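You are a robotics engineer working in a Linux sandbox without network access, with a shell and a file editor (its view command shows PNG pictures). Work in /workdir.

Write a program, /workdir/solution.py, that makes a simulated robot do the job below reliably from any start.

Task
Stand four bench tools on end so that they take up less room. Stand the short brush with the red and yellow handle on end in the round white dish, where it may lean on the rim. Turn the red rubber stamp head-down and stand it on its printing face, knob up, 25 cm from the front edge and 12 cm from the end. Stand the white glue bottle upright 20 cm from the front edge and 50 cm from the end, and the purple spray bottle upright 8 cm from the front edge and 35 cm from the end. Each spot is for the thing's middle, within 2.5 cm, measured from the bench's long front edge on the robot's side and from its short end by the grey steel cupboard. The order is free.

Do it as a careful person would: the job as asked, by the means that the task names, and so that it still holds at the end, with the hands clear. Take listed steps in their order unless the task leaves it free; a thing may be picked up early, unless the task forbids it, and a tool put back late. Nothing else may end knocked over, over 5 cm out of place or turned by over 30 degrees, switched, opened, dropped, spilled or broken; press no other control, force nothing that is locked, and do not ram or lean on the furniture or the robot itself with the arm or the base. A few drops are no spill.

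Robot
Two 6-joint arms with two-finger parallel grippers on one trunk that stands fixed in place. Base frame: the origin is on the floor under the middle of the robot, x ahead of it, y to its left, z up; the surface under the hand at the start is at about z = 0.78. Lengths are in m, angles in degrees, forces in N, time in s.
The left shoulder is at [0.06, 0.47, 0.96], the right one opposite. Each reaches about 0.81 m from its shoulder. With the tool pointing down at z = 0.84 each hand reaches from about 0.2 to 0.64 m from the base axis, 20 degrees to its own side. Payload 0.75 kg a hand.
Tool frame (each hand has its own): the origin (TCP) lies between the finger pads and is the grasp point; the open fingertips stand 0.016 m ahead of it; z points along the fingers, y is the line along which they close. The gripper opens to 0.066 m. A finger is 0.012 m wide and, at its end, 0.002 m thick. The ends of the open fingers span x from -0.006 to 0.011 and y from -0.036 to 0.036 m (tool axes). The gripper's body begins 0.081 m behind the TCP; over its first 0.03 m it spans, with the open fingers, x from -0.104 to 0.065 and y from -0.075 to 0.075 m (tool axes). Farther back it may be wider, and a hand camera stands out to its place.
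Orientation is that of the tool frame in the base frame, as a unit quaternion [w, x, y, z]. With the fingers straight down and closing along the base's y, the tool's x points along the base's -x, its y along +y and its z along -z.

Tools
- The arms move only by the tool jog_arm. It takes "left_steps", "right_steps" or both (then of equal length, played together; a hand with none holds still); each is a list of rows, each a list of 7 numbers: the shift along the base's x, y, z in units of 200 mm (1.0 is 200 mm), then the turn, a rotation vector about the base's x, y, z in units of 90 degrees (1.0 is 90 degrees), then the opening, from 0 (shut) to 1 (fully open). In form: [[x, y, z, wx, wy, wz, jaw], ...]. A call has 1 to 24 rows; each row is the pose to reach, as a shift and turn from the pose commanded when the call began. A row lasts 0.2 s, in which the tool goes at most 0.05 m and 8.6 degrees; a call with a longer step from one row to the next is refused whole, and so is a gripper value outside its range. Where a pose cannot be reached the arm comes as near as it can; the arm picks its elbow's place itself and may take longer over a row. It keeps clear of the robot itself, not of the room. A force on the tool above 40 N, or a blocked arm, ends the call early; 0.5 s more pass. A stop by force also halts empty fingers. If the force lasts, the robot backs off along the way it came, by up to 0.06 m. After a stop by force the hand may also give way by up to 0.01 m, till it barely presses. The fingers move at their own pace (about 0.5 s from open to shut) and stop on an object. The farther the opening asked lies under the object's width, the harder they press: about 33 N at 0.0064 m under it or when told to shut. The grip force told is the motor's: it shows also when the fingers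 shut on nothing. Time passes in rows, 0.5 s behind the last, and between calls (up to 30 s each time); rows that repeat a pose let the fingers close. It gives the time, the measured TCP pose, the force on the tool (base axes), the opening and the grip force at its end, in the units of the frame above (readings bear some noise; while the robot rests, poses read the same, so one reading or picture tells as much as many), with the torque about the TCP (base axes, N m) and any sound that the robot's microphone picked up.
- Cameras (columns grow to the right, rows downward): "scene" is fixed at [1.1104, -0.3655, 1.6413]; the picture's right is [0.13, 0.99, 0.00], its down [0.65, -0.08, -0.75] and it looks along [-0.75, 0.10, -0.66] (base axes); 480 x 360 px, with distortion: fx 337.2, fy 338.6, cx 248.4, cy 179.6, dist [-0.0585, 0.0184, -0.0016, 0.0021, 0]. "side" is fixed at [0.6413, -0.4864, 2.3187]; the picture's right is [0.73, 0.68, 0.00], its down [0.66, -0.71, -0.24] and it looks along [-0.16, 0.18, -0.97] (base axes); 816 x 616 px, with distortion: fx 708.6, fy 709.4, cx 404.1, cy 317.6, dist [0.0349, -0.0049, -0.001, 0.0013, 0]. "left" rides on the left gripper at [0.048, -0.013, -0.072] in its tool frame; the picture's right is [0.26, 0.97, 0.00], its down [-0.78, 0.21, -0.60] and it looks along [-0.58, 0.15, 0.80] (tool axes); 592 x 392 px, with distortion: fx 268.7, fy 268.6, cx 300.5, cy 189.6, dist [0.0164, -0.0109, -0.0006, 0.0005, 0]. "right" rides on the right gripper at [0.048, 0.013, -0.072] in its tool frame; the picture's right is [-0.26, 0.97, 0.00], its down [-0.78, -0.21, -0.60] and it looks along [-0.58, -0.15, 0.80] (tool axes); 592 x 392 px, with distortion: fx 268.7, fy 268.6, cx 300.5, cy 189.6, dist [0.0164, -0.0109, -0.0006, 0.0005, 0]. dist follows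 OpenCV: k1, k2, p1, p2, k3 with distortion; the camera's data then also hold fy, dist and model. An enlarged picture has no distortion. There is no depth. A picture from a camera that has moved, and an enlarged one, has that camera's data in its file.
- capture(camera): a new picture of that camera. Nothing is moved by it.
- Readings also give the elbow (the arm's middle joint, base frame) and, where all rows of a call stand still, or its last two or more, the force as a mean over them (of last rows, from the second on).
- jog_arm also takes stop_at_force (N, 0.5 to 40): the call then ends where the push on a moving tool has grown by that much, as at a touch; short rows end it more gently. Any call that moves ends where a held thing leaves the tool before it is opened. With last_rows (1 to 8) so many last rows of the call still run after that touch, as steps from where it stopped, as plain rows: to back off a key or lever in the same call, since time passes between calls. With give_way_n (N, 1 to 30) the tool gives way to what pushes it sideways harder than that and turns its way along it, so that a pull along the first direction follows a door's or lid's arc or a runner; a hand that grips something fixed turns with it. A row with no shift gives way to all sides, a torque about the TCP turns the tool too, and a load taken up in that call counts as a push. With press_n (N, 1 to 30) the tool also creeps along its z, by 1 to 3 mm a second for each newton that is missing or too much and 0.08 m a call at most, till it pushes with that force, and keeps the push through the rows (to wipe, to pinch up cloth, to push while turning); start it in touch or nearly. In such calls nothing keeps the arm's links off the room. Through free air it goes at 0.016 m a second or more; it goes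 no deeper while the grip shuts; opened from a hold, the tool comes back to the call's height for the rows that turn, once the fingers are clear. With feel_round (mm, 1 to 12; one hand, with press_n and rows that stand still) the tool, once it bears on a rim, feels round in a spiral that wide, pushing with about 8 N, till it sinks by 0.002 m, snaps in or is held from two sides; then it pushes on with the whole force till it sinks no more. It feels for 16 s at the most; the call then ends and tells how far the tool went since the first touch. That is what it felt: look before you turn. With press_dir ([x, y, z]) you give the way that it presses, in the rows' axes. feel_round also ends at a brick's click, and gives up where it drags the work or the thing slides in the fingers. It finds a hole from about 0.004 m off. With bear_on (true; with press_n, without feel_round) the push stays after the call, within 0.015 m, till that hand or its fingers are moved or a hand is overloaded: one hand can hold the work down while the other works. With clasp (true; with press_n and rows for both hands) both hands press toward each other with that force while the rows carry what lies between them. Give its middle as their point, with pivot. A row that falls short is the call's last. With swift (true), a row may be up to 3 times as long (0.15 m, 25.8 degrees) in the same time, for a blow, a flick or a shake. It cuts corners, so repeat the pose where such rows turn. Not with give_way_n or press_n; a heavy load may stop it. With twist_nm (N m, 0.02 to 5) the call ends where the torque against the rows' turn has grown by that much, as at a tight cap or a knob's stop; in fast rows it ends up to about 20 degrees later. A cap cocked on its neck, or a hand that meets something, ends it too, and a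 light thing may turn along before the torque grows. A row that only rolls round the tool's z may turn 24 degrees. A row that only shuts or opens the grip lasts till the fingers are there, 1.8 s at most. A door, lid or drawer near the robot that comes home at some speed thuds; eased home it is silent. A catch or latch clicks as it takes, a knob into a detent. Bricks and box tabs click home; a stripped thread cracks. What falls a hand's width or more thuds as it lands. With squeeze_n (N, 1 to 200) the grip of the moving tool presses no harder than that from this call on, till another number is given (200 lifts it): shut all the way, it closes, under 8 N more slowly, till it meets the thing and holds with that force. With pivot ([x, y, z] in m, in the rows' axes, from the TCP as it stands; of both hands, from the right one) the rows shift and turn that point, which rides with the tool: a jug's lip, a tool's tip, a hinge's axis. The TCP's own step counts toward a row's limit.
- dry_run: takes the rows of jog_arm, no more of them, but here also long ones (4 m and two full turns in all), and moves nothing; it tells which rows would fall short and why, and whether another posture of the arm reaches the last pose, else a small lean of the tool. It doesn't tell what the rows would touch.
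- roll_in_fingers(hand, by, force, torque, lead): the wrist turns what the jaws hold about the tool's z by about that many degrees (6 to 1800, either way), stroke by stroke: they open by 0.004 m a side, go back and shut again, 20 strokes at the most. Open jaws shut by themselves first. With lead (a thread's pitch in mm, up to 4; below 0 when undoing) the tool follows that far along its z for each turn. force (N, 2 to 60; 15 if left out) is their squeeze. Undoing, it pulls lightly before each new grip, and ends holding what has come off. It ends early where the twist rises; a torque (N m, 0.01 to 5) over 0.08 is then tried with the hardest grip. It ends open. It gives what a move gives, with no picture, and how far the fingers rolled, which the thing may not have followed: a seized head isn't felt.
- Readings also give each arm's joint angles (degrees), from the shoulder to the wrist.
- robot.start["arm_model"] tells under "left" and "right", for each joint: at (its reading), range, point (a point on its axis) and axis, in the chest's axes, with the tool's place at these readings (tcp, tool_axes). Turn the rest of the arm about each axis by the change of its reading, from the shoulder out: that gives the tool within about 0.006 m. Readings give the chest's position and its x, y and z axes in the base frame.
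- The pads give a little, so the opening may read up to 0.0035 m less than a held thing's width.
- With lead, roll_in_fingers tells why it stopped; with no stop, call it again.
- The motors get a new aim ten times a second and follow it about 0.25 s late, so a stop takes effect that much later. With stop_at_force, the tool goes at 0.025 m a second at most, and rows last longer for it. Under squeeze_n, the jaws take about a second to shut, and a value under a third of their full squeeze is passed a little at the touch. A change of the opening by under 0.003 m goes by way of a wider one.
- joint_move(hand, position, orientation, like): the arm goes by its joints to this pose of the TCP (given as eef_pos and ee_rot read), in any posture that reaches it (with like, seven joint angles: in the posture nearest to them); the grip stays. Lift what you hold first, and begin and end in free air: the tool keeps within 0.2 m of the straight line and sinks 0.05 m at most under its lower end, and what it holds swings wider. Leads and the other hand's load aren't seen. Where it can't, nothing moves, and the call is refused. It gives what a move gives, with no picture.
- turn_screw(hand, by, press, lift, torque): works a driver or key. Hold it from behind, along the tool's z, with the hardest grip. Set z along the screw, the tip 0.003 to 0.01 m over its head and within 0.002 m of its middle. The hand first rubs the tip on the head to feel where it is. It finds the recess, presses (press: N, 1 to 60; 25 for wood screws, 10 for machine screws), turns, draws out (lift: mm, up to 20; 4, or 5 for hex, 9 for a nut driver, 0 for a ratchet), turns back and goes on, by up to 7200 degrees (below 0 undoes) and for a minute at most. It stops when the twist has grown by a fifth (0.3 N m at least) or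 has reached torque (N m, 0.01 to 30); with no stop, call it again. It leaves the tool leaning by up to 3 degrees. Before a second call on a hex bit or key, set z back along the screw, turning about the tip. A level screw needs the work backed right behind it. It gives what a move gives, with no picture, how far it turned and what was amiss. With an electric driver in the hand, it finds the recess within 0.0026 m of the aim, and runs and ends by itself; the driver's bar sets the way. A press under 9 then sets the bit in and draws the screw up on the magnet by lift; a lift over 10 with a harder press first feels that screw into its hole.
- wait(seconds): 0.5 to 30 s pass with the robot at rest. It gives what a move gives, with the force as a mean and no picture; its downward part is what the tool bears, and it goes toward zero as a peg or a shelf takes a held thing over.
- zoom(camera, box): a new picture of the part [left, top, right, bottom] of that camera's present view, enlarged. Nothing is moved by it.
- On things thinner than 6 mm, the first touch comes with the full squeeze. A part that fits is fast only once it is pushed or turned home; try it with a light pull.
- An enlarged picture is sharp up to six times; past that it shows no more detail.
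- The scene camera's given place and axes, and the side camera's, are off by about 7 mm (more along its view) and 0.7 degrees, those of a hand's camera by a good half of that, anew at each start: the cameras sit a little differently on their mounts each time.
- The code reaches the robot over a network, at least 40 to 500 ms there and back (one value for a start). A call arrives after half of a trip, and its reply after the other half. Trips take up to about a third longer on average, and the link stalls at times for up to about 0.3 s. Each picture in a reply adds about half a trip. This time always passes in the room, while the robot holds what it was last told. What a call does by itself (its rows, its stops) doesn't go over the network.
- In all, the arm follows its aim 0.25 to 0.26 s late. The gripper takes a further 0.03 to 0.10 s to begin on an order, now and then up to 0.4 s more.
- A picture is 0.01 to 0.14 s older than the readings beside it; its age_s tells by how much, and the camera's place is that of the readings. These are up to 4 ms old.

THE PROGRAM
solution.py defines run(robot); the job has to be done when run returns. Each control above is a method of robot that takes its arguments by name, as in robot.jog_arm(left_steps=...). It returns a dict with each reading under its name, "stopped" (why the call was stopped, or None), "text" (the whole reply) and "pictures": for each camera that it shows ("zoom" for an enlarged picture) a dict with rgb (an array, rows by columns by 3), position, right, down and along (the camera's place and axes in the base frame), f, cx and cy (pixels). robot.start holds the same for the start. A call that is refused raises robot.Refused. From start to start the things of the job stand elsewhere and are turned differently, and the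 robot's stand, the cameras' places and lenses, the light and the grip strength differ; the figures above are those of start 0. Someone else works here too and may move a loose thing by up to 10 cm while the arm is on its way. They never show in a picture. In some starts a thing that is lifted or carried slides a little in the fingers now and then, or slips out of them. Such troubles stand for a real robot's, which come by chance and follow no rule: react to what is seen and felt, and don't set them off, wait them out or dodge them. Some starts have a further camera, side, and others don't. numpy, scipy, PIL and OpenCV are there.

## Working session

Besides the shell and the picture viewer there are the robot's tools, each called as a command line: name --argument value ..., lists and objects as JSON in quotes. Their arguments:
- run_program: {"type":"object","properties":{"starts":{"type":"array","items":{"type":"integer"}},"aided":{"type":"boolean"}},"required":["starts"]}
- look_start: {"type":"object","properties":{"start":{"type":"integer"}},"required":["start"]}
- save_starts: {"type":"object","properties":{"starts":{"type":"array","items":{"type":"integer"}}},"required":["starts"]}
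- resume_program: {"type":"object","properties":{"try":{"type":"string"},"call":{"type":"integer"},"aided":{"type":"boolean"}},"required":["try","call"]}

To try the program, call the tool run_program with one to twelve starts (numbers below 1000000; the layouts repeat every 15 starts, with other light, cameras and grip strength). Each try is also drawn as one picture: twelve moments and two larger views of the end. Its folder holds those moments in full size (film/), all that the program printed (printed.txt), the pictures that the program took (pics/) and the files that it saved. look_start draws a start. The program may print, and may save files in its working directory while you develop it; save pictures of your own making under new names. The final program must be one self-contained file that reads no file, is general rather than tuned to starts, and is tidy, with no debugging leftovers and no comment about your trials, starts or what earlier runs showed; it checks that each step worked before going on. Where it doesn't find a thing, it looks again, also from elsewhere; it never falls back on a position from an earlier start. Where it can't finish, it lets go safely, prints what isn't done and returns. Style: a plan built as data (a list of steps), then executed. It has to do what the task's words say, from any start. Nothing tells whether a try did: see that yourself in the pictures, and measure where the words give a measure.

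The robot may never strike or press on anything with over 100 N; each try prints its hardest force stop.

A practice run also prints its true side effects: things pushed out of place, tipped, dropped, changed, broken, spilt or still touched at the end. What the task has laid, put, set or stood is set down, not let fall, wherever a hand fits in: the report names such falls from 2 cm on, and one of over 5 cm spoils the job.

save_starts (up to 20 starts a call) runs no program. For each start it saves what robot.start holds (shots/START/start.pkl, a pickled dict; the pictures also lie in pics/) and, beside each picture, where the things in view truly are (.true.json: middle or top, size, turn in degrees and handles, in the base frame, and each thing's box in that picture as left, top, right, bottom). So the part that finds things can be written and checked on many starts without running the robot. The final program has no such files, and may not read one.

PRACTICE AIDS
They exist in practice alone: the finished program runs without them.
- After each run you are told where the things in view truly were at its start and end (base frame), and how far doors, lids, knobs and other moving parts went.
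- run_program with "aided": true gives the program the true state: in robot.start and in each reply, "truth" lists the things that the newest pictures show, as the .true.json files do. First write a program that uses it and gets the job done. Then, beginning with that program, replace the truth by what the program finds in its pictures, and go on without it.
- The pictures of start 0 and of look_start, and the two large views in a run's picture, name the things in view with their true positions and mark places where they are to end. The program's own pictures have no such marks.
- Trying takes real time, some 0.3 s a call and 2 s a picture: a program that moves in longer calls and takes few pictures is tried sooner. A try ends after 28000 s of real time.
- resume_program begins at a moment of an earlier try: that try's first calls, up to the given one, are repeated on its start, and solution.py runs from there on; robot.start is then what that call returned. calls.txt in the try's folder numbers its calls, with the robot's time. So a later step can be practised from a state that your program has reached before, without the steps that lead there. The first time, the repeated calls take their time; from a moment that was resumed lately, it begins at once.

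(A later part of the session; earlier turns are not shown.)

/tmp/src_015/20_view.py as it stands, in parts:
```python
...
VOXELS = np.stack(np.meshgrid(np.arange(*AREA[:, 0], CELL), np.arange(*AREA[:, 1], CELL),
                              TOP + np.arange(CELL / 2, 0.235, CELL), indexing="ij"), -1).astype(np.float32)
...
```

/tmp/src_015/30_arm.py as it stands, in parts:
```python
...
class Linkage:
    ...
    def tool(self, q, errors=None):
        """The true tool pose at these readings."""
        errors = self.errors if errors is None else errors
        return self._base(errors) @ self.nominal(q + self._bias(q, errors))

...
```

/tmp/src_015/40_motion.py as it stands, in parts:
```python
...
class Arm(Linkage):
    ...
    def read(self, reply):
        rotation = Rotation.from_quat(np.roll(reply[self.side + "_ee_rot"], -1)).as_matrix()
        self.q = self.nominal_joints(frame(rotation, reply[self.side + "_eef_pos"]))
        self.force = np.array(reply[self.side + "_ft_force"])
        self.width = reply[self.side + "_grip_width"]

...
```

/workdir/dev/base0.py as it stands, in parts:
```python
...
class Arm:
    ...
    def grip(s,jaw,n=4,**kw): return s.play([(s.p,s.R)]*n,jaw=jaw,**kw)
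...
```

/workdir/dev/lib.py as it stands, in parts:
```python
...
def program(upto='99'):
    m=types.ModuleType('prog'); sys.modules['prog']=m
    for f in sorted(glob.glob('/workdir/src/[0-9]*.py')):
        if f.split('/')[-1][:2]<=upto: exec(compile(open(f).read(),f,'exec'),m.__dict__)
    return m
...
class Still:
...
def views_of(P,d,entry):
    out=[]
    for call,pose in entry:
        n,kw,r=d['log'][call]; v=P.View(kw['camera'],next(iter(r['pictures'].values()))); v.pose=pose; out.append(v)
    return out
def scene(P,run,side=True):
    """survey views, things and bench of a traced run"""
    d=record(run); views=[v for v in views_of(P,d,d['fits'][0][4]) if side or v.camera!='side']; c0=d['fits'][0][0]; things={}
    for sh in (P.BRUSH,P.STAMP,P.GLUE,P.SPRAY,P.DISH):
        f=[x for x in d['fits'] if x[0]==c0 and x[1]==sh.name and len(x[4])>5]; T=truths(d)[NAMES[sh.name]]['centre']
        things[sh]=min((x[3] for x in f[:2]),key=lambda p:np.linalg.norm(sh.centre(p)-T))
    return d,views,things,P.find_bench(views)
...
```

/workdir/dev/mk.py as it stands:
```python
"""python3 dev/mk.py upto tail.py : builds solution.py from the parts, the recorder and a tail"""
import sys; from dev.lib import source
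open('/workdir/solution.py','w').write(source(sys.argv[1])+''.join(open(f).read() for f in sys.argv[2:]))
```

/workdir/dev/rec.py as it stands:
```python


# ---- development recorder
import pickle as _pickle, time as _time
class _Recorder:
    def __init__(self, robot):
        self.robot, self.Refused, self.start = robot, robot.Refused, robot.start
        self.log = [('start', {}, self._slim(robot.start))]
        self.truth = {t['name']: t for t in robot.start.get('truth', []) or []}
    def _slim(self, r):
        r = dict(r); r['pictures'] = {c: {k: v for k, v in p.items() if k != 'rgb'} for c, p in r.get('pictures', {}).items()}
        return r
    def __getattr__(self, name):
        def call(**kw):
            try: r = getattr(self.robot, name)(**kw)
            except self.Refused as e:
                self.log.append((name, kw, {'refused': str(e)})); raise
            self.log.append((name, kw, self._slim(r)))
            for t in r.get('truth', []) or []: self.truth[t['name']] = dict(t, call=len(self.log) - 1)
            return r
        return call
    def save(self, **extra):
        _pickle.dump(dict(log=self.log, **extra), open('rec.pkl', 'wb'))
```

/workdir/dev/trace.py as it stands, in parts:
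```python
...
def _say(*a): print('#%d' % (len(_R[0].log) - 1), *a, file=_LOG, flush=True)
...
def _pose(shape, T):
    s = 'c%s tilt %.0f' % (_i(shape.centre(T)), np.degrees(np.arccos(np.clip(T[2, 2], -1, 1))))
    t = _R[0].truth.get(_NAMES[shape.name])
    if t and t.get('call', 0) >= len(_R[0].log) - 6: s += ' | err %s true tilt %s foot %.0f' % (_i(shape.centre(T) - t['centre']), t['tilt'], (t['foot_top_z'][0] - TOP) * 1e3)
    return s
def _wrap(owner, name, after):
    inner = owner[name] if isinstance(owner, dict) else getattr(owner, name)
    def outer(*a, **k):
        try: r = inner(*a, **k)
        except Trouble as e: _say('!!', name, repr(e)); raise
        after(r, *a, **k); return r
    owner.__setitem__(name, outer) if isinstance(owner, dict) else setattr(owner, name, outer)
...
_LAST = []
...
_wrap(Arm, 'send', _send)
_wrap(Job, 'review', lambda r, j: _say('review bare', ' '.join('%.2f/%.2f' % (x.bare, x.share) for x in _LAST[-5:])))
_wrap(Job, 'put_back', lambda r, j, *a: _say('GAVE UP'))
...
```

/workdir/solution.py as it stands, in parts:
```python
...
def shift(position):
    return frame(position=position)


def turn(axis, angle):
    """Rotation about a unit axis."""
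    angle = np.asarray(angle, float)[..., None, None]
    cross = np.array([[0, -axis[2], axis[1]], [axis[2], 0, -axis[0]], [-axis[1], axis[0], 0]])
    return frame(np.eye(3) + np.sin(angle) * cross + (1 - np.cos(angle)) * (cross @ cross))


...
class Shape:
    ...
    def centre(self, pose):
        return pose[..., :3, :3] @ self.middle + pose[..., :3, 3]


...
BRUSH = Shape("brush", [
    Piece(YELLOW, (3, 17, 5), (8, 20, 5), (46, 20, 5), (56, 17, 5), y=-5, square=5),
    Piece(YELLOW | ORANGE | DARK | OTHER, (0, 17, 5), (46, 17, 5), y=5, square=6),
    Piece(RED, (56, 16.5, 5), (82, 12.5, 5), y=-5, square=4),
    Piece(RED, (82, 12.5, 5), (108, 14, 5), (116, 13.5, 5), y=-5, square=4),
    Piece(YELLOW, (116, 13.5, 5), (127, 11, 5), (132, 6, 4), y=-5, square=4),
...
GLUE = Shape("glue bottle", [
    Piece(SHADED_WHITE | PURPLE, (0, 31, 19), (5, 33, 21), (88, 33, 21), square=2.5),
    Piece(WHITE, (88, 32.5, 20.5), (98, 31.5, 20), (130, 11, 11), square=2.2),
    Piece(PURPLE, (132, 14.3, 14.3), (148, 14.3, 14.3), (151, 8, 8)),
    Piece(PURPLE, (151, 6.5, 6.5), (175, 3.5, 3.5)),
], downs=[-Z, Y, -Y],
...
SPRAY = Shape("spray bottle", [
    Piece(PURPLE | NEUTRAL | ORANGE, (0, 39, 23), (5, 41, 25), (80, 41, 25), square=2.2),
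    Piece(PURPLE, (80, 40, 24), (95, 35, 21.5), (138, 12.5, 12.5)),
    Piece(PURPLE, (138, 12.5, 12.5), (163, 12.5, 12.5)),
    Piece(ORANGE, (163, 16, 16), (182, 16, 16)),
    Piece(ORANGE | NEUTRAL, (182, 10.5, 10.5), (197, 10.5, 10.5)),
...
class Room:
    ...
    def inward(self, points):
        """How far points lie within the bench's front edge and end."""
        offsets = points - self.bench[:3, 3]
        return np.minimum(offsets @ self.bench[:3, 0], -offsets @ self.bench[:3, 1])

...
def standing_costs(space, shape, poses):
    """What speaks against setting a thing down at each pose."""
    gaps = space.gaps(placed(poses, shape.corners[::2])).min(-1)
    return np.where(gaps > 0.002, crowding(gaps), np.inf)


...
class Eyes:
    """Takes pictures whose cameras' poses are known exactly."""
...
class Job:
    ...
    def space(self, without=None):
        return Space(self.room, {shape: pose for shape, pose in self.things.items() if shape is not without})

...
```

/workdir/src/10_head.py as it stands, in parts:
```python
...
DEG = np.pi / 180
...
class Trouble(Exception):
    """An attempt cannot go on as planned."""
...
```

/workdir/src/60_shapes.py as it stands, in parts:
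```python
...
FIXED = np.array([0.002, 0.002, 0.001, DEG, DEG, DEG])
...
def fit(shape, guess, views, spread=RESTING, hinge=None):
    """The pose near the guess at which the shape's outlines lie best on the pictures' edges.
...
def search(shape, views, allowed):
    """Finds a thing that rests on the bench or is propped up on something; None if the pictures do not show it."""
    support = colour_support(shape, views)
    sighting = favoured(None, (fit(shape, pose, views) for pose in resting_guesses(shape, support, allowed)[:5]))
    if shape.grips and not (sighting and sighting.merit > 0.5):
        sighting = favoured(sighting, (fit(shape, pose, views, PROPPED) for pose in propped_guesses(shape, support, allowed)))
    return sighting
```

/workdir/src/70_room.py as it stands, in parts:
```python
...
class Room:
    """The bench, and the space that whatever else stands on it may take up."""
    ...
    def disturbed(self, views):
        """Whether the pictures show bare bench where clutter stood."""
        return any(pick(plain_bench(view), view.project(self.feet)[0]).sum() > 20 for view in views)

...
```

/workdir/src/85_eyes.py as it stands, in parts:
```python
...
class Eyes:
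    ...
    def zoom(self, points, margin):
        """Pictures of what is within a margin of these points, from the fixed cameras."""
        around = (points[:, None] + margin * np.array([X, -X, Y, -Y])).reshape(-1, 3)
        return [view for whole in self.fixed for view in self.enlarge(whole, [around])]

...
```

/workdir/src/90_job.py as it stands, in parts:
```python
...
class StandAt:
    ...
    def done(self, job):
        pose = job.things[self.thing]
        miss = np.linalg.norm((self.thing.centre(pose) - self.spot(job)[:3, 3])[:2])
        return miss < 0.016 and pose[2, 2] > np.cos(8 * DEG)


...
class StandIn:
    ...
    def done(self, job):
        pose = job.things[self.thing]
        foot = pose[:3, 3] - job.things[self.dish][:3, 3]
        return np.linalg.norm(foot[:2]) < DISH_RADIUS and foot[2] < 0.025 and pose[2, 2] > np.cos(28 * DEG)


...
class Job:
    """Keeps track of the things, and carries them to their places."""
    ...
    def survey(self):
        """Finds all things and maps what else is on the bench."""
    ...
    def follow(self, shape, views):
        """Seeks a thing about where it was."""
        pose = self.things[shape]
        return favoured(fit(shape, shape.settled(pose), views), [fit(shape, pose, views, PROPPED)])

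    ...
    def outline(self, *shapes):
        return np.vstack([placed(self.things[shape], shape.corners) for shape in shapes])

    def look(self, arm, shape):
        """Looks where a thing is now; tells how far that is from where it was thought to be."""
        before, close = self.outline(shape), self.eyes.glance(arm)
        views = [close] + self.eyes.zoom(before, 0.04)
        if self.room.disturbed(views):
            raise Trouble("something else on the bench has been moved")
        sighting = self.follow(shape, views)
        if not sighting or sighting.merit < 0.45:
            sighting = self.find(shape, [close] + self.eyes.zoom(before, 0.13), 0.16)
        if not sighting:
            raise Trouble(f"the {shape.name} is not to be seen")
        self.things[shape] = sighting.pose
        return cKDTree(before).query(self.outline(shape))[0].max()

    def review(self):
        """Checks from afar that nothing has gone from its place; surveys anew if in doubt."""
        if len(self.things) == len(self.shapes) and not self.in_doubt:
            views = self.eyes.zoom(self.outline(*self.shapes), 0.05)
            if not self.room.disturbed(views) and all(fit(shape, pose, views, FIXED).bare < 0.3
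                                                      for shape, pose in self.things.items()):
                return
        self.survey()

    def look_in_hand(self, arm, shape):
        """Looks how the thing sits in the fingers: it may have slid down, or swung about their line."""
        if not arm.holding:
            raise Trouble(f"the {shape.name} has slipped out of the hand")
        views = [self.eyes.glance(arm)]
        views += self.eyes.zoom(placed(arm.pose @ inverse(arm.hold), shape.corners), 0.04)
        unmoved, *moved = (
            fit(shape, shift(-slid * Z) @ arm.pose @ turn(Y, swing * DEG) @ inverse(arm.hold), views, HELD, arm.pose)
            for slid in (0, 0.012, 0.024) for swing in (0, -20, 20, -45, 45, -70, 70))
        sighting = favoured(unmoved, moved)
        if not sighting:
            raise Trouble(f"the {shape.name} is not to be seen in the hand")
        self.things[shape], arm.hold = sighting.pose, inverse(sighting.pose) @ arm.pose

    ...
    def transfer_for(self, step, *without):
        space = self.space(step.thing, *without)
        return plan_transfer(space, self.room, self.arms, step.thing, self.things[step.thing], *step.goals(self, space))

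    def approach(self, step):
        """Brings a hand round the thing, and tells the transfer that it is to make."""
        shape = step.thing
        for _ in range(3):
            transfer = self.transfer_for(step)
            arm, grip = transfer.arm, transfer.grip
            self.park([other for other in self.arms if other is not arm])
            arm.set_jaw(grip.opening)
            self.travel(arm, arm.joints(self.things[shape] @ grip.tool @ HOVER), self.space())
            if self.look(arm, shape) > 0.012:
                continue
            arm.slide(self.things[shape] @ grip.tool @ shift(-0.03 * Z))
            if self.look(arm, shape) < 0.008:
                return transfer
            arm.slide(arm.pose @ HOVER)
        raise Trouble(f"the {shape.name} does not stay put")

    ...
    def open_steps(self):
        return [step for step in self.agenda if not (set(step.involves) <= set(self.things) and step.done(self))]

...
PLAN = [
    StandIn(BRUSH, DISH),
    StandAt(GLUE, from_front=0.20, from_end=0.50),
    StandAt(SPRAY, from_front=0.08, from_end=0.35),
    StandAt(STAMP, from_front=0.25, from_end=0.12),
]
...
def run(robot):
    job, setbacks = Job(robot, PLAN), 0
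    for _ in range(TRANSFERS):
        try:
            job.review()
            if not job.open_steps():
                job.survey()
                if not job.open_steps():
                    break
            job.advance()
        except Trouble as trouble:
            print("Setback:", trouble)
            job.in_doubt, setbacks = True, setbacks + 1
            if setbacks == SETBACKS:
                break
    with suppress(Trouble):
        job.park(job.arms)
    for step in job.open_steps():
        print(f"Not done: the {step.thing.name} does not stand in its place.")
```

View /workdir/v/a.png

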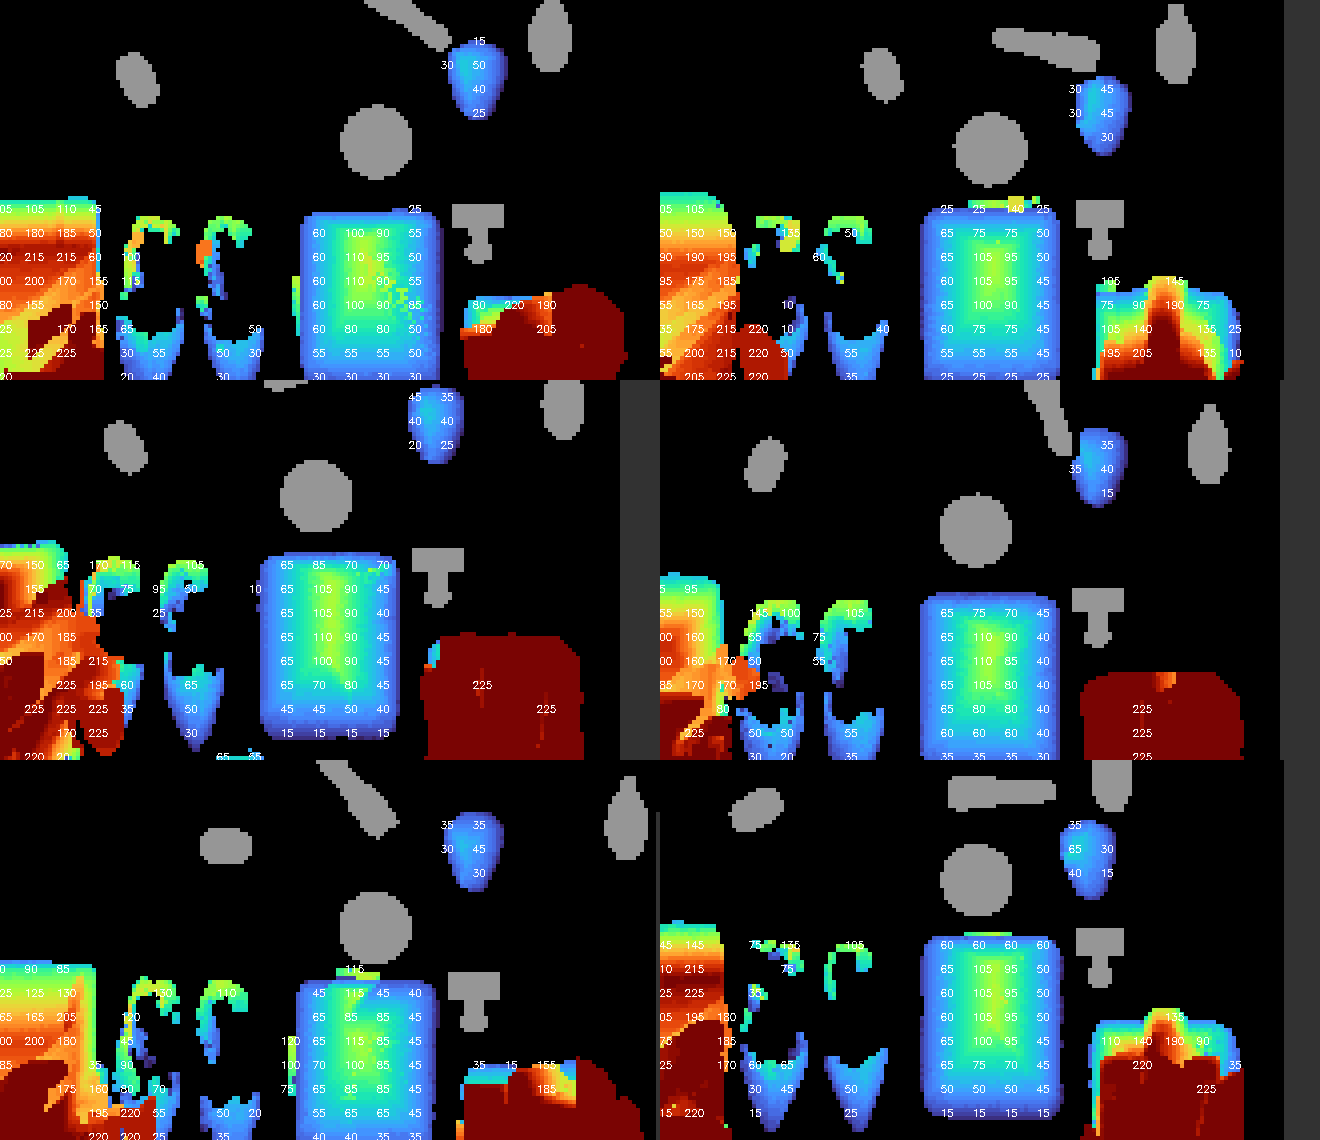

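```bash
cd /workdir; python3 - <<'E'
f='src/90_job.py'; s=open(f).read()
s=s.replace('''        views = [close] + self.eyes.zoom(before, 0.04)
        if self.room.disturbed(views):
            raise Trouble("something else on the bench has been moved")
        sighting = self.follow(shape, views)
''','''        sighting = self.follow(shape, [close] + self.eyes.zoom(before, 0.04))
''')
a=s.index('    def review'); b=s.index('    def look_in_hand')
s=s[:a]+'''    def disturbed(self, *apart_from):
        """Whether a look from afar shows that a thing or some clutter has gone from its place."""
        views = self.eyes.zoom(self.outline(*self.things), 0.06)
        return self.room.disturbed(views) or any(fit(shape, pose, views, FIXED).bare > 0.3
                                                 for shape, pose in self.things.items() if shape not in apart_from)

    def review(self):
        """Surveys anew if there is any doubt where things are, and before the job is taken for done."""
        if self.in_doubt or len(self.things) < len(self.shapes) or not self.open_steps() or self.disturbed():
            self.survey()

'''+s[b:]
s=s.replace('''            if self.look(arm, shape) > 0.012:
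''','''            if self.disturbed(shape):
                raise Trouble("something on the bench has been moved")
            if self.look(arm, shape) > 0.012:
''')
s=s.replace('''            if not job.open_steps():
                job.survey()
                if not job.open_steps():
                    break
''','''            if not job.open_steps():
                break
''')
open(f,'w').write(s)
f='dev/trace.py'; s=open(f).read()
s=s.replace("_wrap(Job, 'review', lambda r, j: _say('review bare', ' '.join('%.2f/%.2f' % (x.bare, x.share) for x in _LAST[-5:])))","_wrap(Job, 'disturbed', lambda r, j, *a: _say('!! moved' if r else 'review', 'bare', ' '.join('%.2f' % x.bare for x in _LAST[-5:])))")
open(f,'w').write(s)
E
cat > /tmp/b3.py <<'E'
from dev.lib import *
import time
P=program('90'); DEG=P.DEG; Z=P.Z
def mk(run,call=None):
    d,views,things,B=scene(P,run); j=P.Job(Still(d['log'][0][2]),P.PLAN)
    if call:
        views=views_of(P,d,[x for x in d['fits'] if x[0]==call][0][4]); things[P.BRUSH]=P.search(P.BRUSH,views,np.ones(P.VOXELS.shape[:2],bool)).pose
    j.things=things; j.room=P.Room(B,views,things); return j
def show(j,step,label):
    for j.shave in P.SHAVES:
        try:
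            t=j.transfer_for(step); print(label,step.thing.name,'shave',j.shave,t.arm.side,t.final,'%.1f'%t.cost,(t.grip.tool[:3,3]*1e3).round(),'tilt %.0f'%np.degrees(np.arccos(-t.grip.tool[2,2])),flush=True)
            if t.final: j.things[step.thing]=t.targets[0]
            return
        except P.Blocked as e: print(label,step.thing.name,j.shave,e)
for run in sys.argv[1:]:
    run,*call=run.split(':'); j=mk(run,int(call[0]) if call else None)
    for st in P.PLAN[:1] if call else P.PLAN: show(j,st,run)
E
export OMP_NUM_THREADS=1 OPENBLAS_NUM_THREADS=1; (python3 /tmp/b3.py 015_start11 015_start11:135 015_start7 015_start10 > /tmp/h_0.txt 2>&1 & python3 /tmp/b3.py 015_start13 015_start12:142 015_start12 015_start9 > /tmp/h_1.txt 2>&1; wait); cat /tmp/h_0.txt /tmp/h_1.txt
```

```text
015_start11 brush shave 0 left True 1.4 [ 0.  5. 99.] tilt 75
015_start11 glue bottle shave 0 right True 0.5 [  0.  -0. 144.] tilt 0
015_start11 spray bottle shave 0 left True 0.4 [  0.  -0. 178.] tilt 0
015_start11 stamp shave 0 left False 8.9 [-0. -2. 60.] tilt 100
015_start11 brush shave 0 left True 1.9 [ -0. -14. 114.] tilt 65
015_start7 brush shave 0 right True 0.9 [ 0.  5. 99.] tilt 75
015_start7 glue bottle shave 0 right True 0.3 [ -0.   0. 144.] tilt 0
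015_start7 spray bottle shave 0 left True 0.6 [ -1.   0. 178.] tilt 10
015_start7 stamp shave 0 left False 11.3 [-0. -2. 60.] tilt 100
015_start10 brush shave 0 left True 3.9 [ 0.  5. 85.] tilt 85
015_start10 glue bottle shave 0 right True 0.4 [ -0.   0. 144.] tilt 0
015_start10 spray bottle shave 0 left True 0.6 [ -1.   0. 178.] tilt 10
015_start10 stamp shave 0 left False 10.9 [-0. -2. 59.] tilt 110
015_start13 brush shave 0 right True 0.9 [ 0.  5. 99.] tilt 75
015_start13 glue bottle shave 0 right True 0.2 [  0.  -0. 144.] tilt 0
015_start13 spray bottle shave 0 left True 0.5 [ -1.   0. 178.] tilt 10
015_start13 stamp shave 0 left False 11.4 [-0. -2. 59.] tilt 110
015_start12 brush shave 0 left True 2.2 [ -0. -13. 116.] tilt 55
015_start12 brush shave 0 right True 1.1 [ 0.  5. 97.] tilt 85
015_start12 glue bottle shave 0 right True 0.4 [ -0.  -0. 144.] tilt 0
015_start12 spray bottle shave 0 left True 0.5 [ -1.   0. 178.] tilt 10
015_start12 stamp shave 0 left False 11.0 [-0. -2. 59.] tilt 110
015_start9 brush shave 0 right True 7.2 [ 0.  5. 85.] tilt 85
015_start9 glue bottle shave 0 right True 0.4 [ -0.  -0. 144.] tilt 0
015_start9 spray bottle shave 0 left True 0.3 [ -0.   0. 178.] tilt 0
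015_start9 stamp shave 0 left False 8.0 [ 0.  2. 60.] tilt 100
```

```bash
cd /workdir; for r in runs/01[045]_*; do [ -f $r/pics/000_side.png ] || echo "no side: $r"; done; cat > dev/scen.py <<'E'

# ---- development scenarios, chosen by the start's number
import os as _os
_START = int(_os.getcwd().rsplit('start', 1)[-1]); _SCEN = _SCENARIOS.get(_START, '')
def _once(cls, thing, tilt):
    inner, state = cls.goals, {'left': True}
    def goals(self, job, space):
        poses, costs = inner(self, job, space)
        if self.thing is thing and state['left']:
            poses = poses @ tilt; state['job'] = job
        return poses, costs
    cls.goals = goals
    down = Job.set_down
    def set_down(self, arm, shape, target):
        down(self, arm, shape, target)
        if shape is thing: state['left'] = False
    Job.set_down = set_down
if 'brush' in _SCEN: _once(StandIn, BRUSH, turn(X, -25 * DEG))
if 'glue' in _SCEN: _once(StandAt, GLUE, shift((0, 0, 0.006)) @ turn(X, 22 * DEG))
if 'spray' in _SCEN: _once(StandAt, SPRAY, shift((-0.0, 0, 0.007)) @ turn(X, 24 * DEG))
if 'shift' in _SCEN:
    _approach, _shifted = Job.approach, set()
    def _shift_approach(self, step):
        sh = step.thing
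        if sh not in _shifted:
            _shifted.add(sh); space = self.space(sh)
            poses = shift(np.array([turn(Z, k * 0.5)[:3, 0] * 0.08 for k in range(13)])) @ self.things[sh]
            poses = poses[self.room.inward(sh.centre(poses)) > 0.04]
            self.things[sh] = poses[standing_costs(space, sh, poses).argmin()]; _say('!! NOTE belief shifted', sh.name)
        return _approach(self, step)
    Job.approach = _shift_approach
if 'noside' in _SCEN:
    _eyes = Eyes.__init__
    def _blind(self, *a):
        _eyes(self, *a); self.fixed = self.fixed[:1]
    Eyes.__init__ = _blind
if 'only' in _SCEN: PLAN[:] = [st for st in PLAN if st.thing.name.split()[0] in _SCEN]
E
echo "
_SCENARIOS = {15: 'brush noside', 16: 'glue shift', 17: 'spray', 42: 'noside'}" > /tmp/sc.py; python3 dev/mk.py 99 dev/rec.py dev/trace.py /tmp/sc.py dev/scen.py; python3 -c "import ast;ast.parse(open('solution.py').read())"
```

```text
(no output)
```

run_program --starts '[15,16,17,41,42,43]' --aided true

```text
start 15: the program ran to its end; ended at 2764 s after 1466 calls; force stops 0; side effects: none; picture: runs/016_start15/film.png
truly, at the start (base frame, m): suede brush middle [0.285, -0.028, 0.79], turned 98.0 degrees; dip dish top [0.413, -0.041, 0.788], turned -18.0 degrees; shoe cleaner spray middle [0.298, 0.197, 0.892], turned 0.0 degrees; bench end top [0.37, 0.11, 0.78], turned -90.0 degrees; pre-inked stamp middle [0.516, 0.121, 0.795], turned -91.0 degrees; glue bottle middle [0.321, -0.323, 0.867], turned -21.0 degrees; packing strip top [0.34, -0.47, 0.78], turned -90.0 degrees; shoe cleaner spray trigger middle [0.267, 0.197, 0.96], turned to -0.0 degrees (shut 0.0, open 20.0); solid toe form middle [0.326, 0.12, 0.796], turned -90.0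 degrees; short end of the ankle strap middle [0.511, -0.179, 0.866]; dipping dish middle [0.413, -0.041, 0.803], turned -18.0 degrees; short end of the ankle strap middle [0.512, -0.267, 0.866]; parcel scale tare button middle [0.514, -0.07, 0.799], slid to -0.0 (shut 0.0, open 0.002); ankle strap middle [0.548, -0.212, 0.843]; silver left shoe ankle chain middle [0.569, -0.219, 0.827], turned to 0.0 degrees (shut -70.0, open 70.0); left party shoe middle [0.611, -0.185, 0.834], turned -86.0 degrees
truly, at the end (base frame, m): suede brush middle [0.393, -0.052, 0.83], turned 73.0 degrees; dip dish top [0.399, -0.029, 0.788], turned -32.0 degrees; shoe cleaner spray middle [0.436, -0.268, 0.892], turned 28.0 degrees; bench end top [0.37, 0.11, 0.78], turned -90.0 degrees; pre-inked stamp middle [0.454, 0.229, 0.816], turned -61.0 degrees; glue bottle middle [0.403, -0.155, 0.867], turned -22.0 degrees; packing strip top [0.34, -0.47, 0.78], turned -90.0 degrees; shoe cleaner spray trigger middle [0.409, -0.282, 0.96], turned to -0.0 degrees (shut 0.0, open 20.0)
truly, parts that move: shoe cleaner spray trigger turns from 0 (shut) to 20 (open) degrees: -0 at the start, -0 to -0 on the way, -0 at the end; parcel scale tare button slides from 0 (shut) to 2 (open) mm: -0 at the start, -0 to -0 on the way, -0 at the end; silver left shoe ankle chain turns from -70 (shut) to 70 (open) degrees: 0 at the start, 0 to 0 on the way, 0 at the end; silver right shoe ankle chain turns from -70 (shut) to 70 (open) degrees: 0 at the start, 0 to 0 on the way, 0 at the end; blower switch turns from -12 (shut) to 12 (open) degrees: -12 at the start, -12 to -12 on the way, -12 at the end; blower head turns from -30 (shut) to 25 (open) degrees: -0 at the start, -0 to -0 on the way,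 -0 at the end; heat dial turns from -45 (shut) to 45 (open) degrees: -45 at the start, -45 to -45 on the way, -45 at the end; blower fan turns from 0 (shut) to 360 (open) degrees: 0 at the start, 0 to 0 on the way, 0 at the end
Setback: stopped in row 18 (right hand): the held thing left the tool; the commanded pose is now the measured one
Setback: stopped in row 10 (right hand): the held thing left the tool; the commanded pose is now the measured one
Setback: the brush cannot be set down as it is held
Setback: the brush is not to be seen
Setback: the pose is out of reach
Setback: the pose is out of reach
Setback: stopped in row 12 (right hand): the held thing left the tool; the commanded pose is now the measured one
Not done: the brush does not stand in its place.
Not done: the spray bottle does not stand in its place.

start 16: the program ran to its end; ended at 784 s after 462 calls; force stops 0; side effects: none; picture: runs/016_start16/film.png
truly, at the start (base frame, m): suede brush middle [0.264, -0.076, 0.79], turned 129.0 degrees; dip dish top [0.426, -0.022, 0.788], turned -81.0 degrees; shoe cleaner spray middle [0.294, 0.185, 0.892], turned 0.0 degrees; bench end top [0.37, 0.11, 0.78], turned -90.0 degrees; pre-inked stamp middle [0.516, 0.121, 0.795], turned -91.0 degrees; glue bottle middle [0.339, -0.175, 0.867], turned -176.0 degrees; packing strip top [0.34, -0.47, 0.78], turned -90.0 degrees; shoe cleaner spray trigger middle [0.263, 0.185, 0.96], turned to -0.0 degrees (shut 0.0, open 20.0); short end of the ankle strap middle [0.511, -0.179, 0.866]; short end of the ankle strap middle [0.512, -0.268, 0.866]; dipping dish middle [0.426, -0.022, 0.803], turned -81.0 degrees; solid toe form middle [0.326, 0.12, 0.796], turned -90.0 degrees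; ankle strap middle [0.548, -0.212, 0.843]; parcel scale tare button middle [0.514, -0.07, 0.799], slid to -0.0 (shut 0.0, open 0.002); silver left shoe ankle chain middle [0.569, -0.219, 0.827], turned to 0.0 degrees (shut -70.0, open 70.0); ankle strap middle [0.544, -0.304, 0.841]
truly, at the end (base frame, m): suede brush middle [0.456, -0.019, 0.854], turned -179.0 degrees; dip dish top [0.426, -0.021, 0.788], turned -82.0 degrees; shoe cleaner spray middle [0.286, -0.002, 0.892], turned 15.0 degrees; bench end top [0.37, 0.11, 0.78], turned -90.0 degrees; pre-inked stamp middle [0.453, 0.229, 0.816], turned -76.0 degrees; glue bottle middle [0.407, -0.148, 0.867], turned -136.0 degrees; packing strip top [0.34, -0.47, 0.78], turned -90.0 degrees
truly, parts that move: shoe cleaner spray trigger turns from 0 (shut) to 20 (open) degrees: -0 at the start, -0 to -0 on the way, -0 at the end; parcel scale tare button slides from 0 (shut) to 2 (open) mm: -0 at the start, -0 to -0 on the way, -0 at the end; silver left shoe ankle chain turns from -70 (shut) to 70 (open) degrees: 0 at the start, 0 to 0 on the way, 0 at the end; silver right shoe ankle chain turns from -70 (shut) to 70 (open) degrees: 0 at the start, 0 to 0 on the way, 0 at the end; blower switch turns from -12 (shut) to 12 (open) degrees: -12 at the start, -12 to -12 on the way, -12 at the end; blower head turns from -30 (shut) to 25 (open) degrees: -0 at the start, -0 to -0 on the way, -0 at the end; heat dial turns from -45 (shut) to 45 (open) degrees: -45 at the start, -45 to -45 on the way, -45 at the end; print key slides from 0 (shut) to 2 (open) mm: -0 at the start, -0 to -0 on the way, -0 at the end

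start 17: the program ran to its end; ended at 924 s after 580 calls; force stops 1, the hardest at 40 N; side effects: spray was dropped, not set down; shoe cleaner spray was let fall 10 cm into its place; picture: runs/016_start17/film.png
truly, at the start (base frame, m): suede brush middle [0.302, 0.003, 0.79], turned 68.0 degrees; dip dish top [0.403, 0.007, 0.788], turned -1.0 degrees; shoe cleaner spray middle [0.273, 0.123, 0.892], turned 0.0 degrees; bench end top [0.37, 0.11, 0.78], turned -90.0 degrees; pre-inked stamp middle [0.516, 0.121, 0.795], turned -91.0 degrees; glue bottle middle [0.339, -0.362, 0.867], turned -50.0 degrees; packing strip top [0.34, -0.47, 0.78], turned -90.0 degrees; shoe cleaner spray trigger middle [0.242, 0.123, 0.96], turned to -0.0 degrees (shut 0.0, open 20.0); solid toe form middle [0.392, 0.118, 0.796], turned -89.0 degrees; dipping dish middle [0.403, 0.007, 0.803], turned -1.0 degrees; short end of the ankle strap middle [0.511, -0.179, 0.866]; short end of the ankle strap middle [0.512, -0.268, 0.866]; blower switch middle [0.64, 0.16, 0.836], turned to -12.0 degrees (shut -12.0, open 12.0); parcel scale tare button middle [0.514, -0.07, 0.799], slid to -0.0 (shut 0.0, open 0.002); heat dial middle [0.638, 0.235, 0.84], turned to -45.0 degrees (shut -45.0, open 45.0); ankle strap middle [0.548, -0.212, 0.843]
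truly, at the end (base frame, m): suede brush middle [0.414, 0.034, 0.854], turned -104.0 degrees; dip dish top [0.404, 0.007, 0.788], turned -1.0 degrees; shoe cleaner spray middle [0.285, -0.001, 0.892], turned 176.0 degrees; bench end top [0.37, 0.11, 0.78], turned -90.0 degrees; pre-inked stamp middle [0.453, 0.229, 0.816], turned -30.0 degrees; glue bottle middle [0.401, -0.148, 0.867], turned -2.0 degrees; packing strip top [0.34, -0.47, 0.78], turned -90.0 degrees
truly, parts that move: shoe cleaner spray trigger turns from 0 (shut) to 20 (open) degrees: -0 at the start, -0 to -0 on the way, -0 at the end; blower switch turns from -12 (shut) to 12 (open) degrees: -12 at the start, -12 to -12 on the way, -12 at the end; parcel scale tare button slides from 0 (shut) to 2 (open) mm: -0 at the start, -0 to -0 on the way, -0 at the end; heat dial turns from -45 (shut) to 45 (open) degrees: -45 at the start, -45 to -45 on the way, -45 at the end; silver left shoe ankle chain turns from -70 (shut) to 70 (open) degrees: 0 at the start, 0 to 0 on the way, 0 at the end; blower head turns from -30 (shut) to 25 (open) degrees: -0 at the start, -0 to -0 on the way, -0 at the end; silver right shoe ankle chain turns from -70 (shut) to 70 (open) degrees: 0 at the start, 0 to 0 on the way, 0 at the end; print key slides from 0 (shut) to 2 (open) mm: -0 at the start, -0 to -0 on the way, -0 at the end
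Setback: the pose is out of reach
Setback: the spray bottle is not to be seen

start 41: the program ran to its end; ended at 573 s after 366 calls; force stops 0; side effects: none; picture: runs/016_start41/film.png
truly, at the start (base frame, m): suede brush middle [0.291, 0.08, 0.79], turned -128.0 degrees; dip dish top [0.453, 0.043, 0.788], turned -19.0 degrees; shoe cleaner spray middle [0.316, 0.263, 0.892], turned 0.0 degrees; bench end top [0.42, 0.16, 0.78], turned -90.0 degrees; pre-inked stamp middle [0.566, 0.171, 0.795], turned -91.0 degrees; glue bottle middle [0.374, -0.254, 0.867], turned -164.0 degrees; packing strip top [0.39, -0.42, 0.78], turned -90.0 degrees; dipping dish middle [0.453, 0.043, 0.803], turned -19.0 degrees; solid toe form middle [0.376, 0.17, 0.796], turned -90.0 degrees; short end of the ankle strap middle [0.561, -0.129, 0.866]; short end of the ankle strap middle [0.562, -0.217, 0.866]; parcel scale tare button middle [0.564, -0.02, 0.799], slid to -0.0 (shut 0.0, open 0.002); ankle strap middle [0.598, -0.162, 0.843]; silver left shoe ankle chain middle [0.619, -0.169, 0.827], turned to 0.0 degrees (shut -70.0, open 70.0); left party shoe middle [0.661, -0.135, 0.834], turned -86.0 degrees; ankle strap middle [0.594, -0.253, 0.841]
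truly, at the end (base frame, m): suede brush middle [0.483, 0.044, 0.855], turned -179.0 degrees; dip dish top [0.452, 0.043, 0.788], turned -19.0 degrees; shoe cleaner spray middle [0.332, 0.053, 0.892], turned 14.0 degrees; bench end top [0.42, 0.16, 0.78], turned -90.0 degrees; pre-inked stamp middle [0.501, 0.279, 0.816], turned -61.0 degrees; glue bottle middle [0.456, -0.1, 0.867], turned -110.0 degrees; packing strip top [0.39, -0.42, 0.78], turned -90.0 degrees; lid of the front GOLD EU 36 box middle [0.339, -0.898, 0.938], turned -89.0 degrees
truly, parts that move: parcel scale tare button slides from 0 (shut) to 2 (open) mm: -0 at the start, -0 to -0 on the way, -0 at the end; silver left shoe ankle chain turns from -70 (shut) to 70 (open) degrees: 0 at the start, 0 to 0 on the way, 0 at the end; shoe cleaner spray trigger turns from 0 (shut) to 20 (open) degrees: -0 at the start, -0 to -0 on the way, -0 at the end; blower switch turns from -12 (shut) to 12 (open) degrees: -12 at the start, -12 to -12 on the way, -12 at the end; heat dial turns from -45 (shut) to 45 (open) degrees: -45 at the start, -45 to -45 on the way, -45 at the end; blower head turns from -30 (shut) to 25 (open) degrees: -0 at the start, -0 to -0 on the way, -0 at the end; silver right shoe ankle chain turns from -70 (shut) to 70 (open) degrees: 0 at the start, 0 to 0 on the way, 0 at the end; print key slides from 0 (shut) to 2 (open) mm: -0 at the start, -0 to -0 on the way, -0 at the end

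start 42: the program ran to its end; ended at 503 s after 272 calls; force stops 0; side effects: none; picture: runs/016_start42/film.png
truly, at the start (base frame, m): suede brush middle [0.339, -0.066, 0.79], turned 174.0 degrees; dip dish top [0.468, -0.003, 0.788], turned 176.0 degrees; shoe cleaner spray middle [0.304, 0.183, 0.892], turned 0.0 degrees; bench end top [0.42, 0.11, 0.78], turned -90.0 degrees; pre-inked stamp middle [0.566, 0.121, 0.795], turned -91.0 degrees; glue bottle middle [0.37, -0.36, 0.867], turned 2.0 degrees; packing strip top [0.39, -0.47, 0.78], turned -90.0 degrees; shoe cleaner spray trigger middle [0.273, 0.183, 0.96], turned to -0.0 degrees (shut 0.0, open 20.0); short end of the ankle strap middle [0.561, -0.179, 0.866]; dipping dish middle [0.468, -0.003, 0.803], turned 176.0 degrees; solid toe form middle [0.376, 0.12, 0.796], turned -90.0 degrees; short end of the ankle strap middle [0.562, -0.267, 0.866]; parcel scale tare button middle [0.564, -0.07, 0.799], slid to -0.0 (shut 0.0, open 0.002); ankle strap middle [0.598, -0.212, 0.843]; silver left shoe ankle chain middle [0.619, -0.219, 0.827], turned to 0.0 degrees (shut -70.0, open 70.0); ankle strap middle [0.594, -0.303, 0.841]
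truly, at the end (base frame, m): suede brush middle [0.498, -0.002, 0.855], turned -179.0 degrees; dip dish top [0.468, -0.003, 0.788], turned 177.0 degrees; shoe cleaner spray middle [0.326, 0.009, 0.892], turned -45.0 degrees; bench end top [0.42, 0.11, 0.78], turned -90.0 degrees; pre-inked stamp middle [0.503, 0.229, 0.816], turned -75.0 degrees; glue bottle middle [0.456, -0.156, 0.867], turned 28.0 degrees; packing strip top [0.39, -0.47, 0.78], turned -90.0 degrees
truly, parts that move: shoe cleaner spray trigger turns from 0 (shut) to 20 (open) degrees: -0 at the start, -0 to -0 on the way, -0 at the end; parcel scale tare button slides from 0 (shut) to 2 (open) mm: -0 at the start, -0 to -0 on the way, -0 at the end; silver left shoe ankle chain turns from -70 (shut) to 70 (open) degrees: 0 at the start, 0 to 0 on the way, 0 at the end; heat dial turns from -45 (shut) to 45 (open) degrees: -45 at the start, -45 to -45 on the way, -45 at the end; blower switch turns from -12 (shut) to 12 (open) degrees: -12 at the start, -12 to -12 on the way, -12 at the end; blower head turns from -30 (shut) to 25 (open) degrees: -0 at the start, -0 to -0 on the way, -0 at the end; silver right shoe ankle chain turns from -70 (shut) to 70 (open) degrees: 0 at the start, 0 to 0 on the way, 0 at the end

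start 43: the program ran to its end; ended at 470 s after 317 calls; force stops 0; side effects: none; picture: runs/016_start43/film.png
truly, at the start (base frame, m): suede brush middle [0.337, 0.054, 0.79], turned 78.0 degrees; dip dish top [0.465, -0.015, 0.788], turned -26.0 degrees; shoe cleaner spray middle [0.334, 0.218, 0.892], turned 0.0 degrees; bench end top [0.42, 0.11, 0.78], turned -90.0 degrees; pre-inked stamp middle [0.566, 0.121, 0.795], turned -91.0 degrees; glue bottle middle [0.372, -0.15, 0.867], turned 19.0 degrees; packing strip top [0.39, -0.47, 0.78], turned -90.0 degrees; shoe cleaner spray trigger middle [0.303, 0.218, 0.96], turned to -0.0 degrees (shut 0.0, open 20.0); dipping dish middle [0.465, -0.015, 0.803], turned -26.0 degrees; short end of the ankle strap middle [0.561, -0.179, 0.866]; parcel scale tare button middle [0.564, -0.07, 0.799], slid to -0.0 (shut 0.0, open 0.002); short end of the ankle strap middle [0.562, -0.267, 0.866]; ankle strap middle [0.598, -0.212, 0.843]; solid toe form middle [0.423, 0.126, 0.796], turned -90.0 degrees; silver left shoe ankle chain middle [0.619, -0.219, 0.827], turned to 0.0 degrees (shut -70.0, open 70.0); left party shoe middle [0.661, -0.185, 0.834], turned -86.0 degrees
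truly, at the end (base frame, m): suede brush middle [0.494, -0.012, 0.855], turned 180.0 degrees; dip dish top [0.466, -0.015, 0.788], turned -26.0 degrees; shoe cleaner spray middle [0.333, -0.001, 0.892], turned -44.0 degrees; bench end top [0.42, 0.11, 0.78], turned -90.0 degrees; pre-inked stamp middle [0.504, 0.227, 0.816], turned -61.0 degrees; glue bottle middle [0.45, -0.15, 0.867], turned 24.0 degrees; packing strip top [0.39, -0.47, 0.78], turned -90.0 degrees
truly, parts that move: shoe cleaner spray trigger turns from 0 (shut) to 20 (open) degrees: -0 at the start, -0 to -0 on the way, -0 at the end; parcel scale tare button slides from 0 (shut) to 2 (open) mm: -0 at the start, -0 to -0 on the way, -0 at the end; silver left shoe ankle chain turns from -70 (shut) to 70 (open) degrees: 0 at the start, 0 to 0 on the way, 0 at the end; heat dial turns from -45 (shut) to 45 (open) degrees: -45 at the start, -45 to -45 on the way, -45 at the end; blower switch turns from -12 (shut) to 12 (open) degrees: -12 at the start, -12 to -12 on the way, -12 at the end; blower head turns from -30 (shut) to 25 (open) degrees: -0 at the start, -0 to -0 on the way, -0 at the end; blower fan turns from 0 (shut) to 360 (open) degrees: 0 at the start, 0 to 0 on the way, 0 at the end; silver right shoe ankle chain turns from -70 (shut) to 70 (open) degrees: 0 at the start, 0 to 0 on the way, 0 at the end
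```

```bash
cd /workdir; grep -v "glance\|review\|travel\|lower True\|find dish\|find glue\|find spray\|find stamp\|look moved [0-4]$\|perform \|plan_transfer" runs/016_start15/trace.txt | cut -c1-150 | sed 's/  */ /g; s/; the comm.*//; s/true tilt/T/' | grep -v "follow \(dish\|glue\|spray\|stamp\)" | head -75
```

```text
#41 find brush e756 s0.81 b0.04 c[282,-28,790] tilt 90 | err [-3,0,0] T 0 foot 0
#41 PLAN brush right final cost 1.2 at [0,4,100] tilt 65
#47 follow brush e154 s0.89 b0.04 c[282,-28,790] tilt 90 | err [-3,0,0] T 0 foot 0
#50 follow brush e135 s0.88 b0.03 c[282,-28,790] tilt 90 | err [-3,0,0] T 0 foot 0
#56 grasp w25.9 off [0,0,-2]
#60 in hand e111 s0.80 b0.03 change [0,0,0] [0,0,0] c[283,-26,811] tilt 91 | err [-2,0,-1] T 1 foot 21 w25.9
#62 !! send Trouble('stopped in row 18 (right hand): the held thing left the tool
#103 follow brush e756 s0.80 b0.05 c[276,-43,790] tilt 90 | err [-3,0,0] T 0 foot 0
#103 find brush e756 s0.80 b0.05 c[276,-43,790] tilt 90 | err [-3,0,0] T 0 foot 0
#103 PLAN brush right final cost 1.4 at [0,4,100] tilt 65
#109 follow brush e143 s0.87 b0.04 c[276,-43,790] tilt 90 | err [-3,0,0] T 0 foot 0
#112 follow brush e121 s0.85 b0.03 c[276,-43,790] tilt 90 | err [-3,0,0] T 0 foot 0
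#118 grasp w25.7 off [1,0,-1]
#122 in hand e99 s0.83 b0.03 change [0,0,0] [0,0,0] c[277,-43,810] tilt 90 | err [-4,0,-1] T 0 foot 21 w25.7
#128 in hand e157 s0.98 b0.01 change [-1,0,-2] [0,1,1] c[412,-41,908] tilt 13 | err [-2,-1,0] T 104 foot 61 w25.8
#130 look moved 8
#133 in hand e157 s0.98 b0.00 change [0,0,0] [0,0,0] c[406,-41,908] tilt 12 | err [-2,0,1] T 103 foot 61 w25.8
#146 set down off [4,3,0] [0,-1,1]
#150 follow brush e76 s0.52 b0.03 c[399,-42,853] tilt 19 | err [14,-8,30] T 155 foot 6
#150 look moved 21
#151 PLAN glue bottle right final cost 0.4 at [0,0,144] tilt 0
#157 look moved 7
#162 grasp w28.6 off [0,-1,1]
#166 in hand e65 s0.76 b0.01 change [0,0,1] [0,0,-1] c[317,-324,889] tilt 1 | err [-5,-1,1] T 1 foot 20 w28.6
#169 in hand e74 s0.89 b0.01 change [0,0,0] [0,-1,0] c[396,-149,878] tilt 1 | err [-4,-1,0] T 1 foot 10 w28.6
#176 set down off [1,1,0] [0,0,0]
#181 PLAN spray bottle left final cost 0.4 at [0,0,178] tilt 0
#191 look moved 7
#197 grasp w32.4 off [1,-1,-1]
#201 in hand e142 s0.73 b0.01 change [0,0,2] [0,0,1] c[297,199,914] tilt 1 | err [-1,1,2] T 0 foot 19 w32.4
#206 in hand e168 s0.73 b0.02 change [0,1,0] [0,0,-1] c[279,4,900] tilt 1 | err [-3,2,2] T 1 foot 5 w32.4
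#213 set down off [1,-1,0] [0,-1,0]
#217 look moved 5
#218 PLAN stamp left stage cost 12.2 at [0,2,59] tilt 120
#234 grasp w24.7 off [-3,0,1]
#238 in hand e60 s0.83 b0.01 change [3,-1,1] [-3,1,3] c[513,120,814] tilt 91 | err [1,0,0] T 90 foot 19 w24.7
#242 in hand e57 s0.97 b0.01 change [1,0,0] [0,0,1] c[427,178,811] tilt 90 | err [-1,0,0] T 89 foot 15 w24.7
#251 set down off [4,0,0] [0,-1,0]
#256 PLAN stamp left final cost 1.3 at [0,2,61] tilt 60
#274 grasp w25.8 off [-1,-2,2]
#278 in hand e100 s0.87 b0.03 change [-1,1,-1] [2,0,0] c[433,177,815] tilt 90 | err [-2,0,0] T 90 foot 20 w25.8
#284 in hand e91 s0.81 b0.06 change [-1,0,-4] [-5,17,2] c[462,234,830] tilt 17 | err [0,1,1] T 22 foot 9 w25.8
#288 in hand e96 s0.87 b0.03 change [0,0,1] [-1,0,0] c[452,230,831] tilt 1 | err [0,1,0] T 5 foot 14 w25.8
#297 set down off [2,-1,0] [0,-1,0]
#340 follow brush none 
#340 find brush e971 s0.81 b0.01 c[382,-34,824] tilt 65 | err [-3,0,1] T 155 foot 6
#340 PLAN brush right stage cost 14.8 at [0,-15,97] tilt 85
#346 follow brush e169 s0.90 b0.01 c[382,-34,823] tilt 64 | err [-3,0,0] T 155 foot 6
#349 follow brush e129 s0.87 b0.01 c[382,-34,823] tilt 64 | err [-3,0,0] T 155 foot 6
#352 grasp w26.8 off [0,-1,0]
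#356 in hand e134 s0.94 b0.01 change [0,0,0] [0,1,0] c[383,-32,845] tilt 65 | err [-3,0,0] T 155 foot 28 w26.8
#361 in hand e161 s0.93 b0.02 change [0,0,-2] [0,1,0] c[366,-240,801] tilt 96 | err [-3,0,0] T 174 foot 4 w26.8
#369 set down off [1,2,0] [1,-1,0]
#373 follow brush e189 s0.94 b0.01 c[371,-238,788] tilt 96 | err [-4,0,0] T 174 foot -9
#374 PLAN brush right final cost 7.2 at [0,-13,90] tilt 55
#379 follow brush e185 s0.93 b0.01 c[371,-238,788] tilt 96 | err [-4,0,0] T 174 foot -9
#382 follow brush e185 s0.94 b0.01 c[371,-239,788] tilt 96 | err [-4,-1,0] T 174 foot -9
#385 grasp w27.3 off [0,0,0]
#389 in hand e165 s0.89 b0.02 change [0,0,-1] [0,1,-1] c[373,-236,808] tilt 97 | err [-3,0,0] T 173 foot 10 w27.3
#390 !! send Trouble('stopped in row 10 (right hand): the held thing left the tool
#430 follow brush none 
#430 find brush e475 s0.67 b0.02 c[333,-258,788] tilt 96 | err [-4,-1,0] T 174 foot -9
#430 PLAN brush right stage cost 10.2 at [0,-15,95] tilt 95
#435 follow brush e186 s0.97 b0.01 c[333,-258,788] tilt 96 | err [-4,-1,0] T 174 foot -9
#438 follow brush e177 s0.98 b0.01 c[333,-258,788] tilt 96 | err [-4,-1,0] T 174 foot -9
#446 grasp w26.6 off [2,0,3]
#449 in hand e160 s0.95 b0.03 change [0,-1,0] [1,0,-1] c[332,-258,809] tilt 96 | err [-5,-1,0] T 174 foot 12 w26.6
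#453 in hand e139 s0.88 b0.03 change [0,0,0] [0,0,0] c[371,-269,804] tilt 96 | err [-4,0,1] T 174 foot 7 w26.6
#461 set down off [1,3,0] [0,-1,1]
#465 follow brush e178 s0.89 b0.03 c[371,-268,788] tilt 96 | err [-4,0,0] T 174 foot -9
#466 PLAN brush right final cost 6.9 at [0,-13,90] tilt 55
#471 follow brush e167 s0.87 b0.03 c[371,-268,788] tilt 96 | err [-4,0,0] T 174 foot -9
#474 follow brush e170 s0.88 b0.03 c[371,-268,788] tilt 96 | err [-4,0,0] T 174 foot -9
#476 grasp w27.4 off [0,0,0]
#480 in hand e180 s0.92 b0.02 change [0,-1,-1] [0,1,-1] c[374,-268,808] tilt 97 | err [-3,-1,0] T 173 foot 10 w27.4
```

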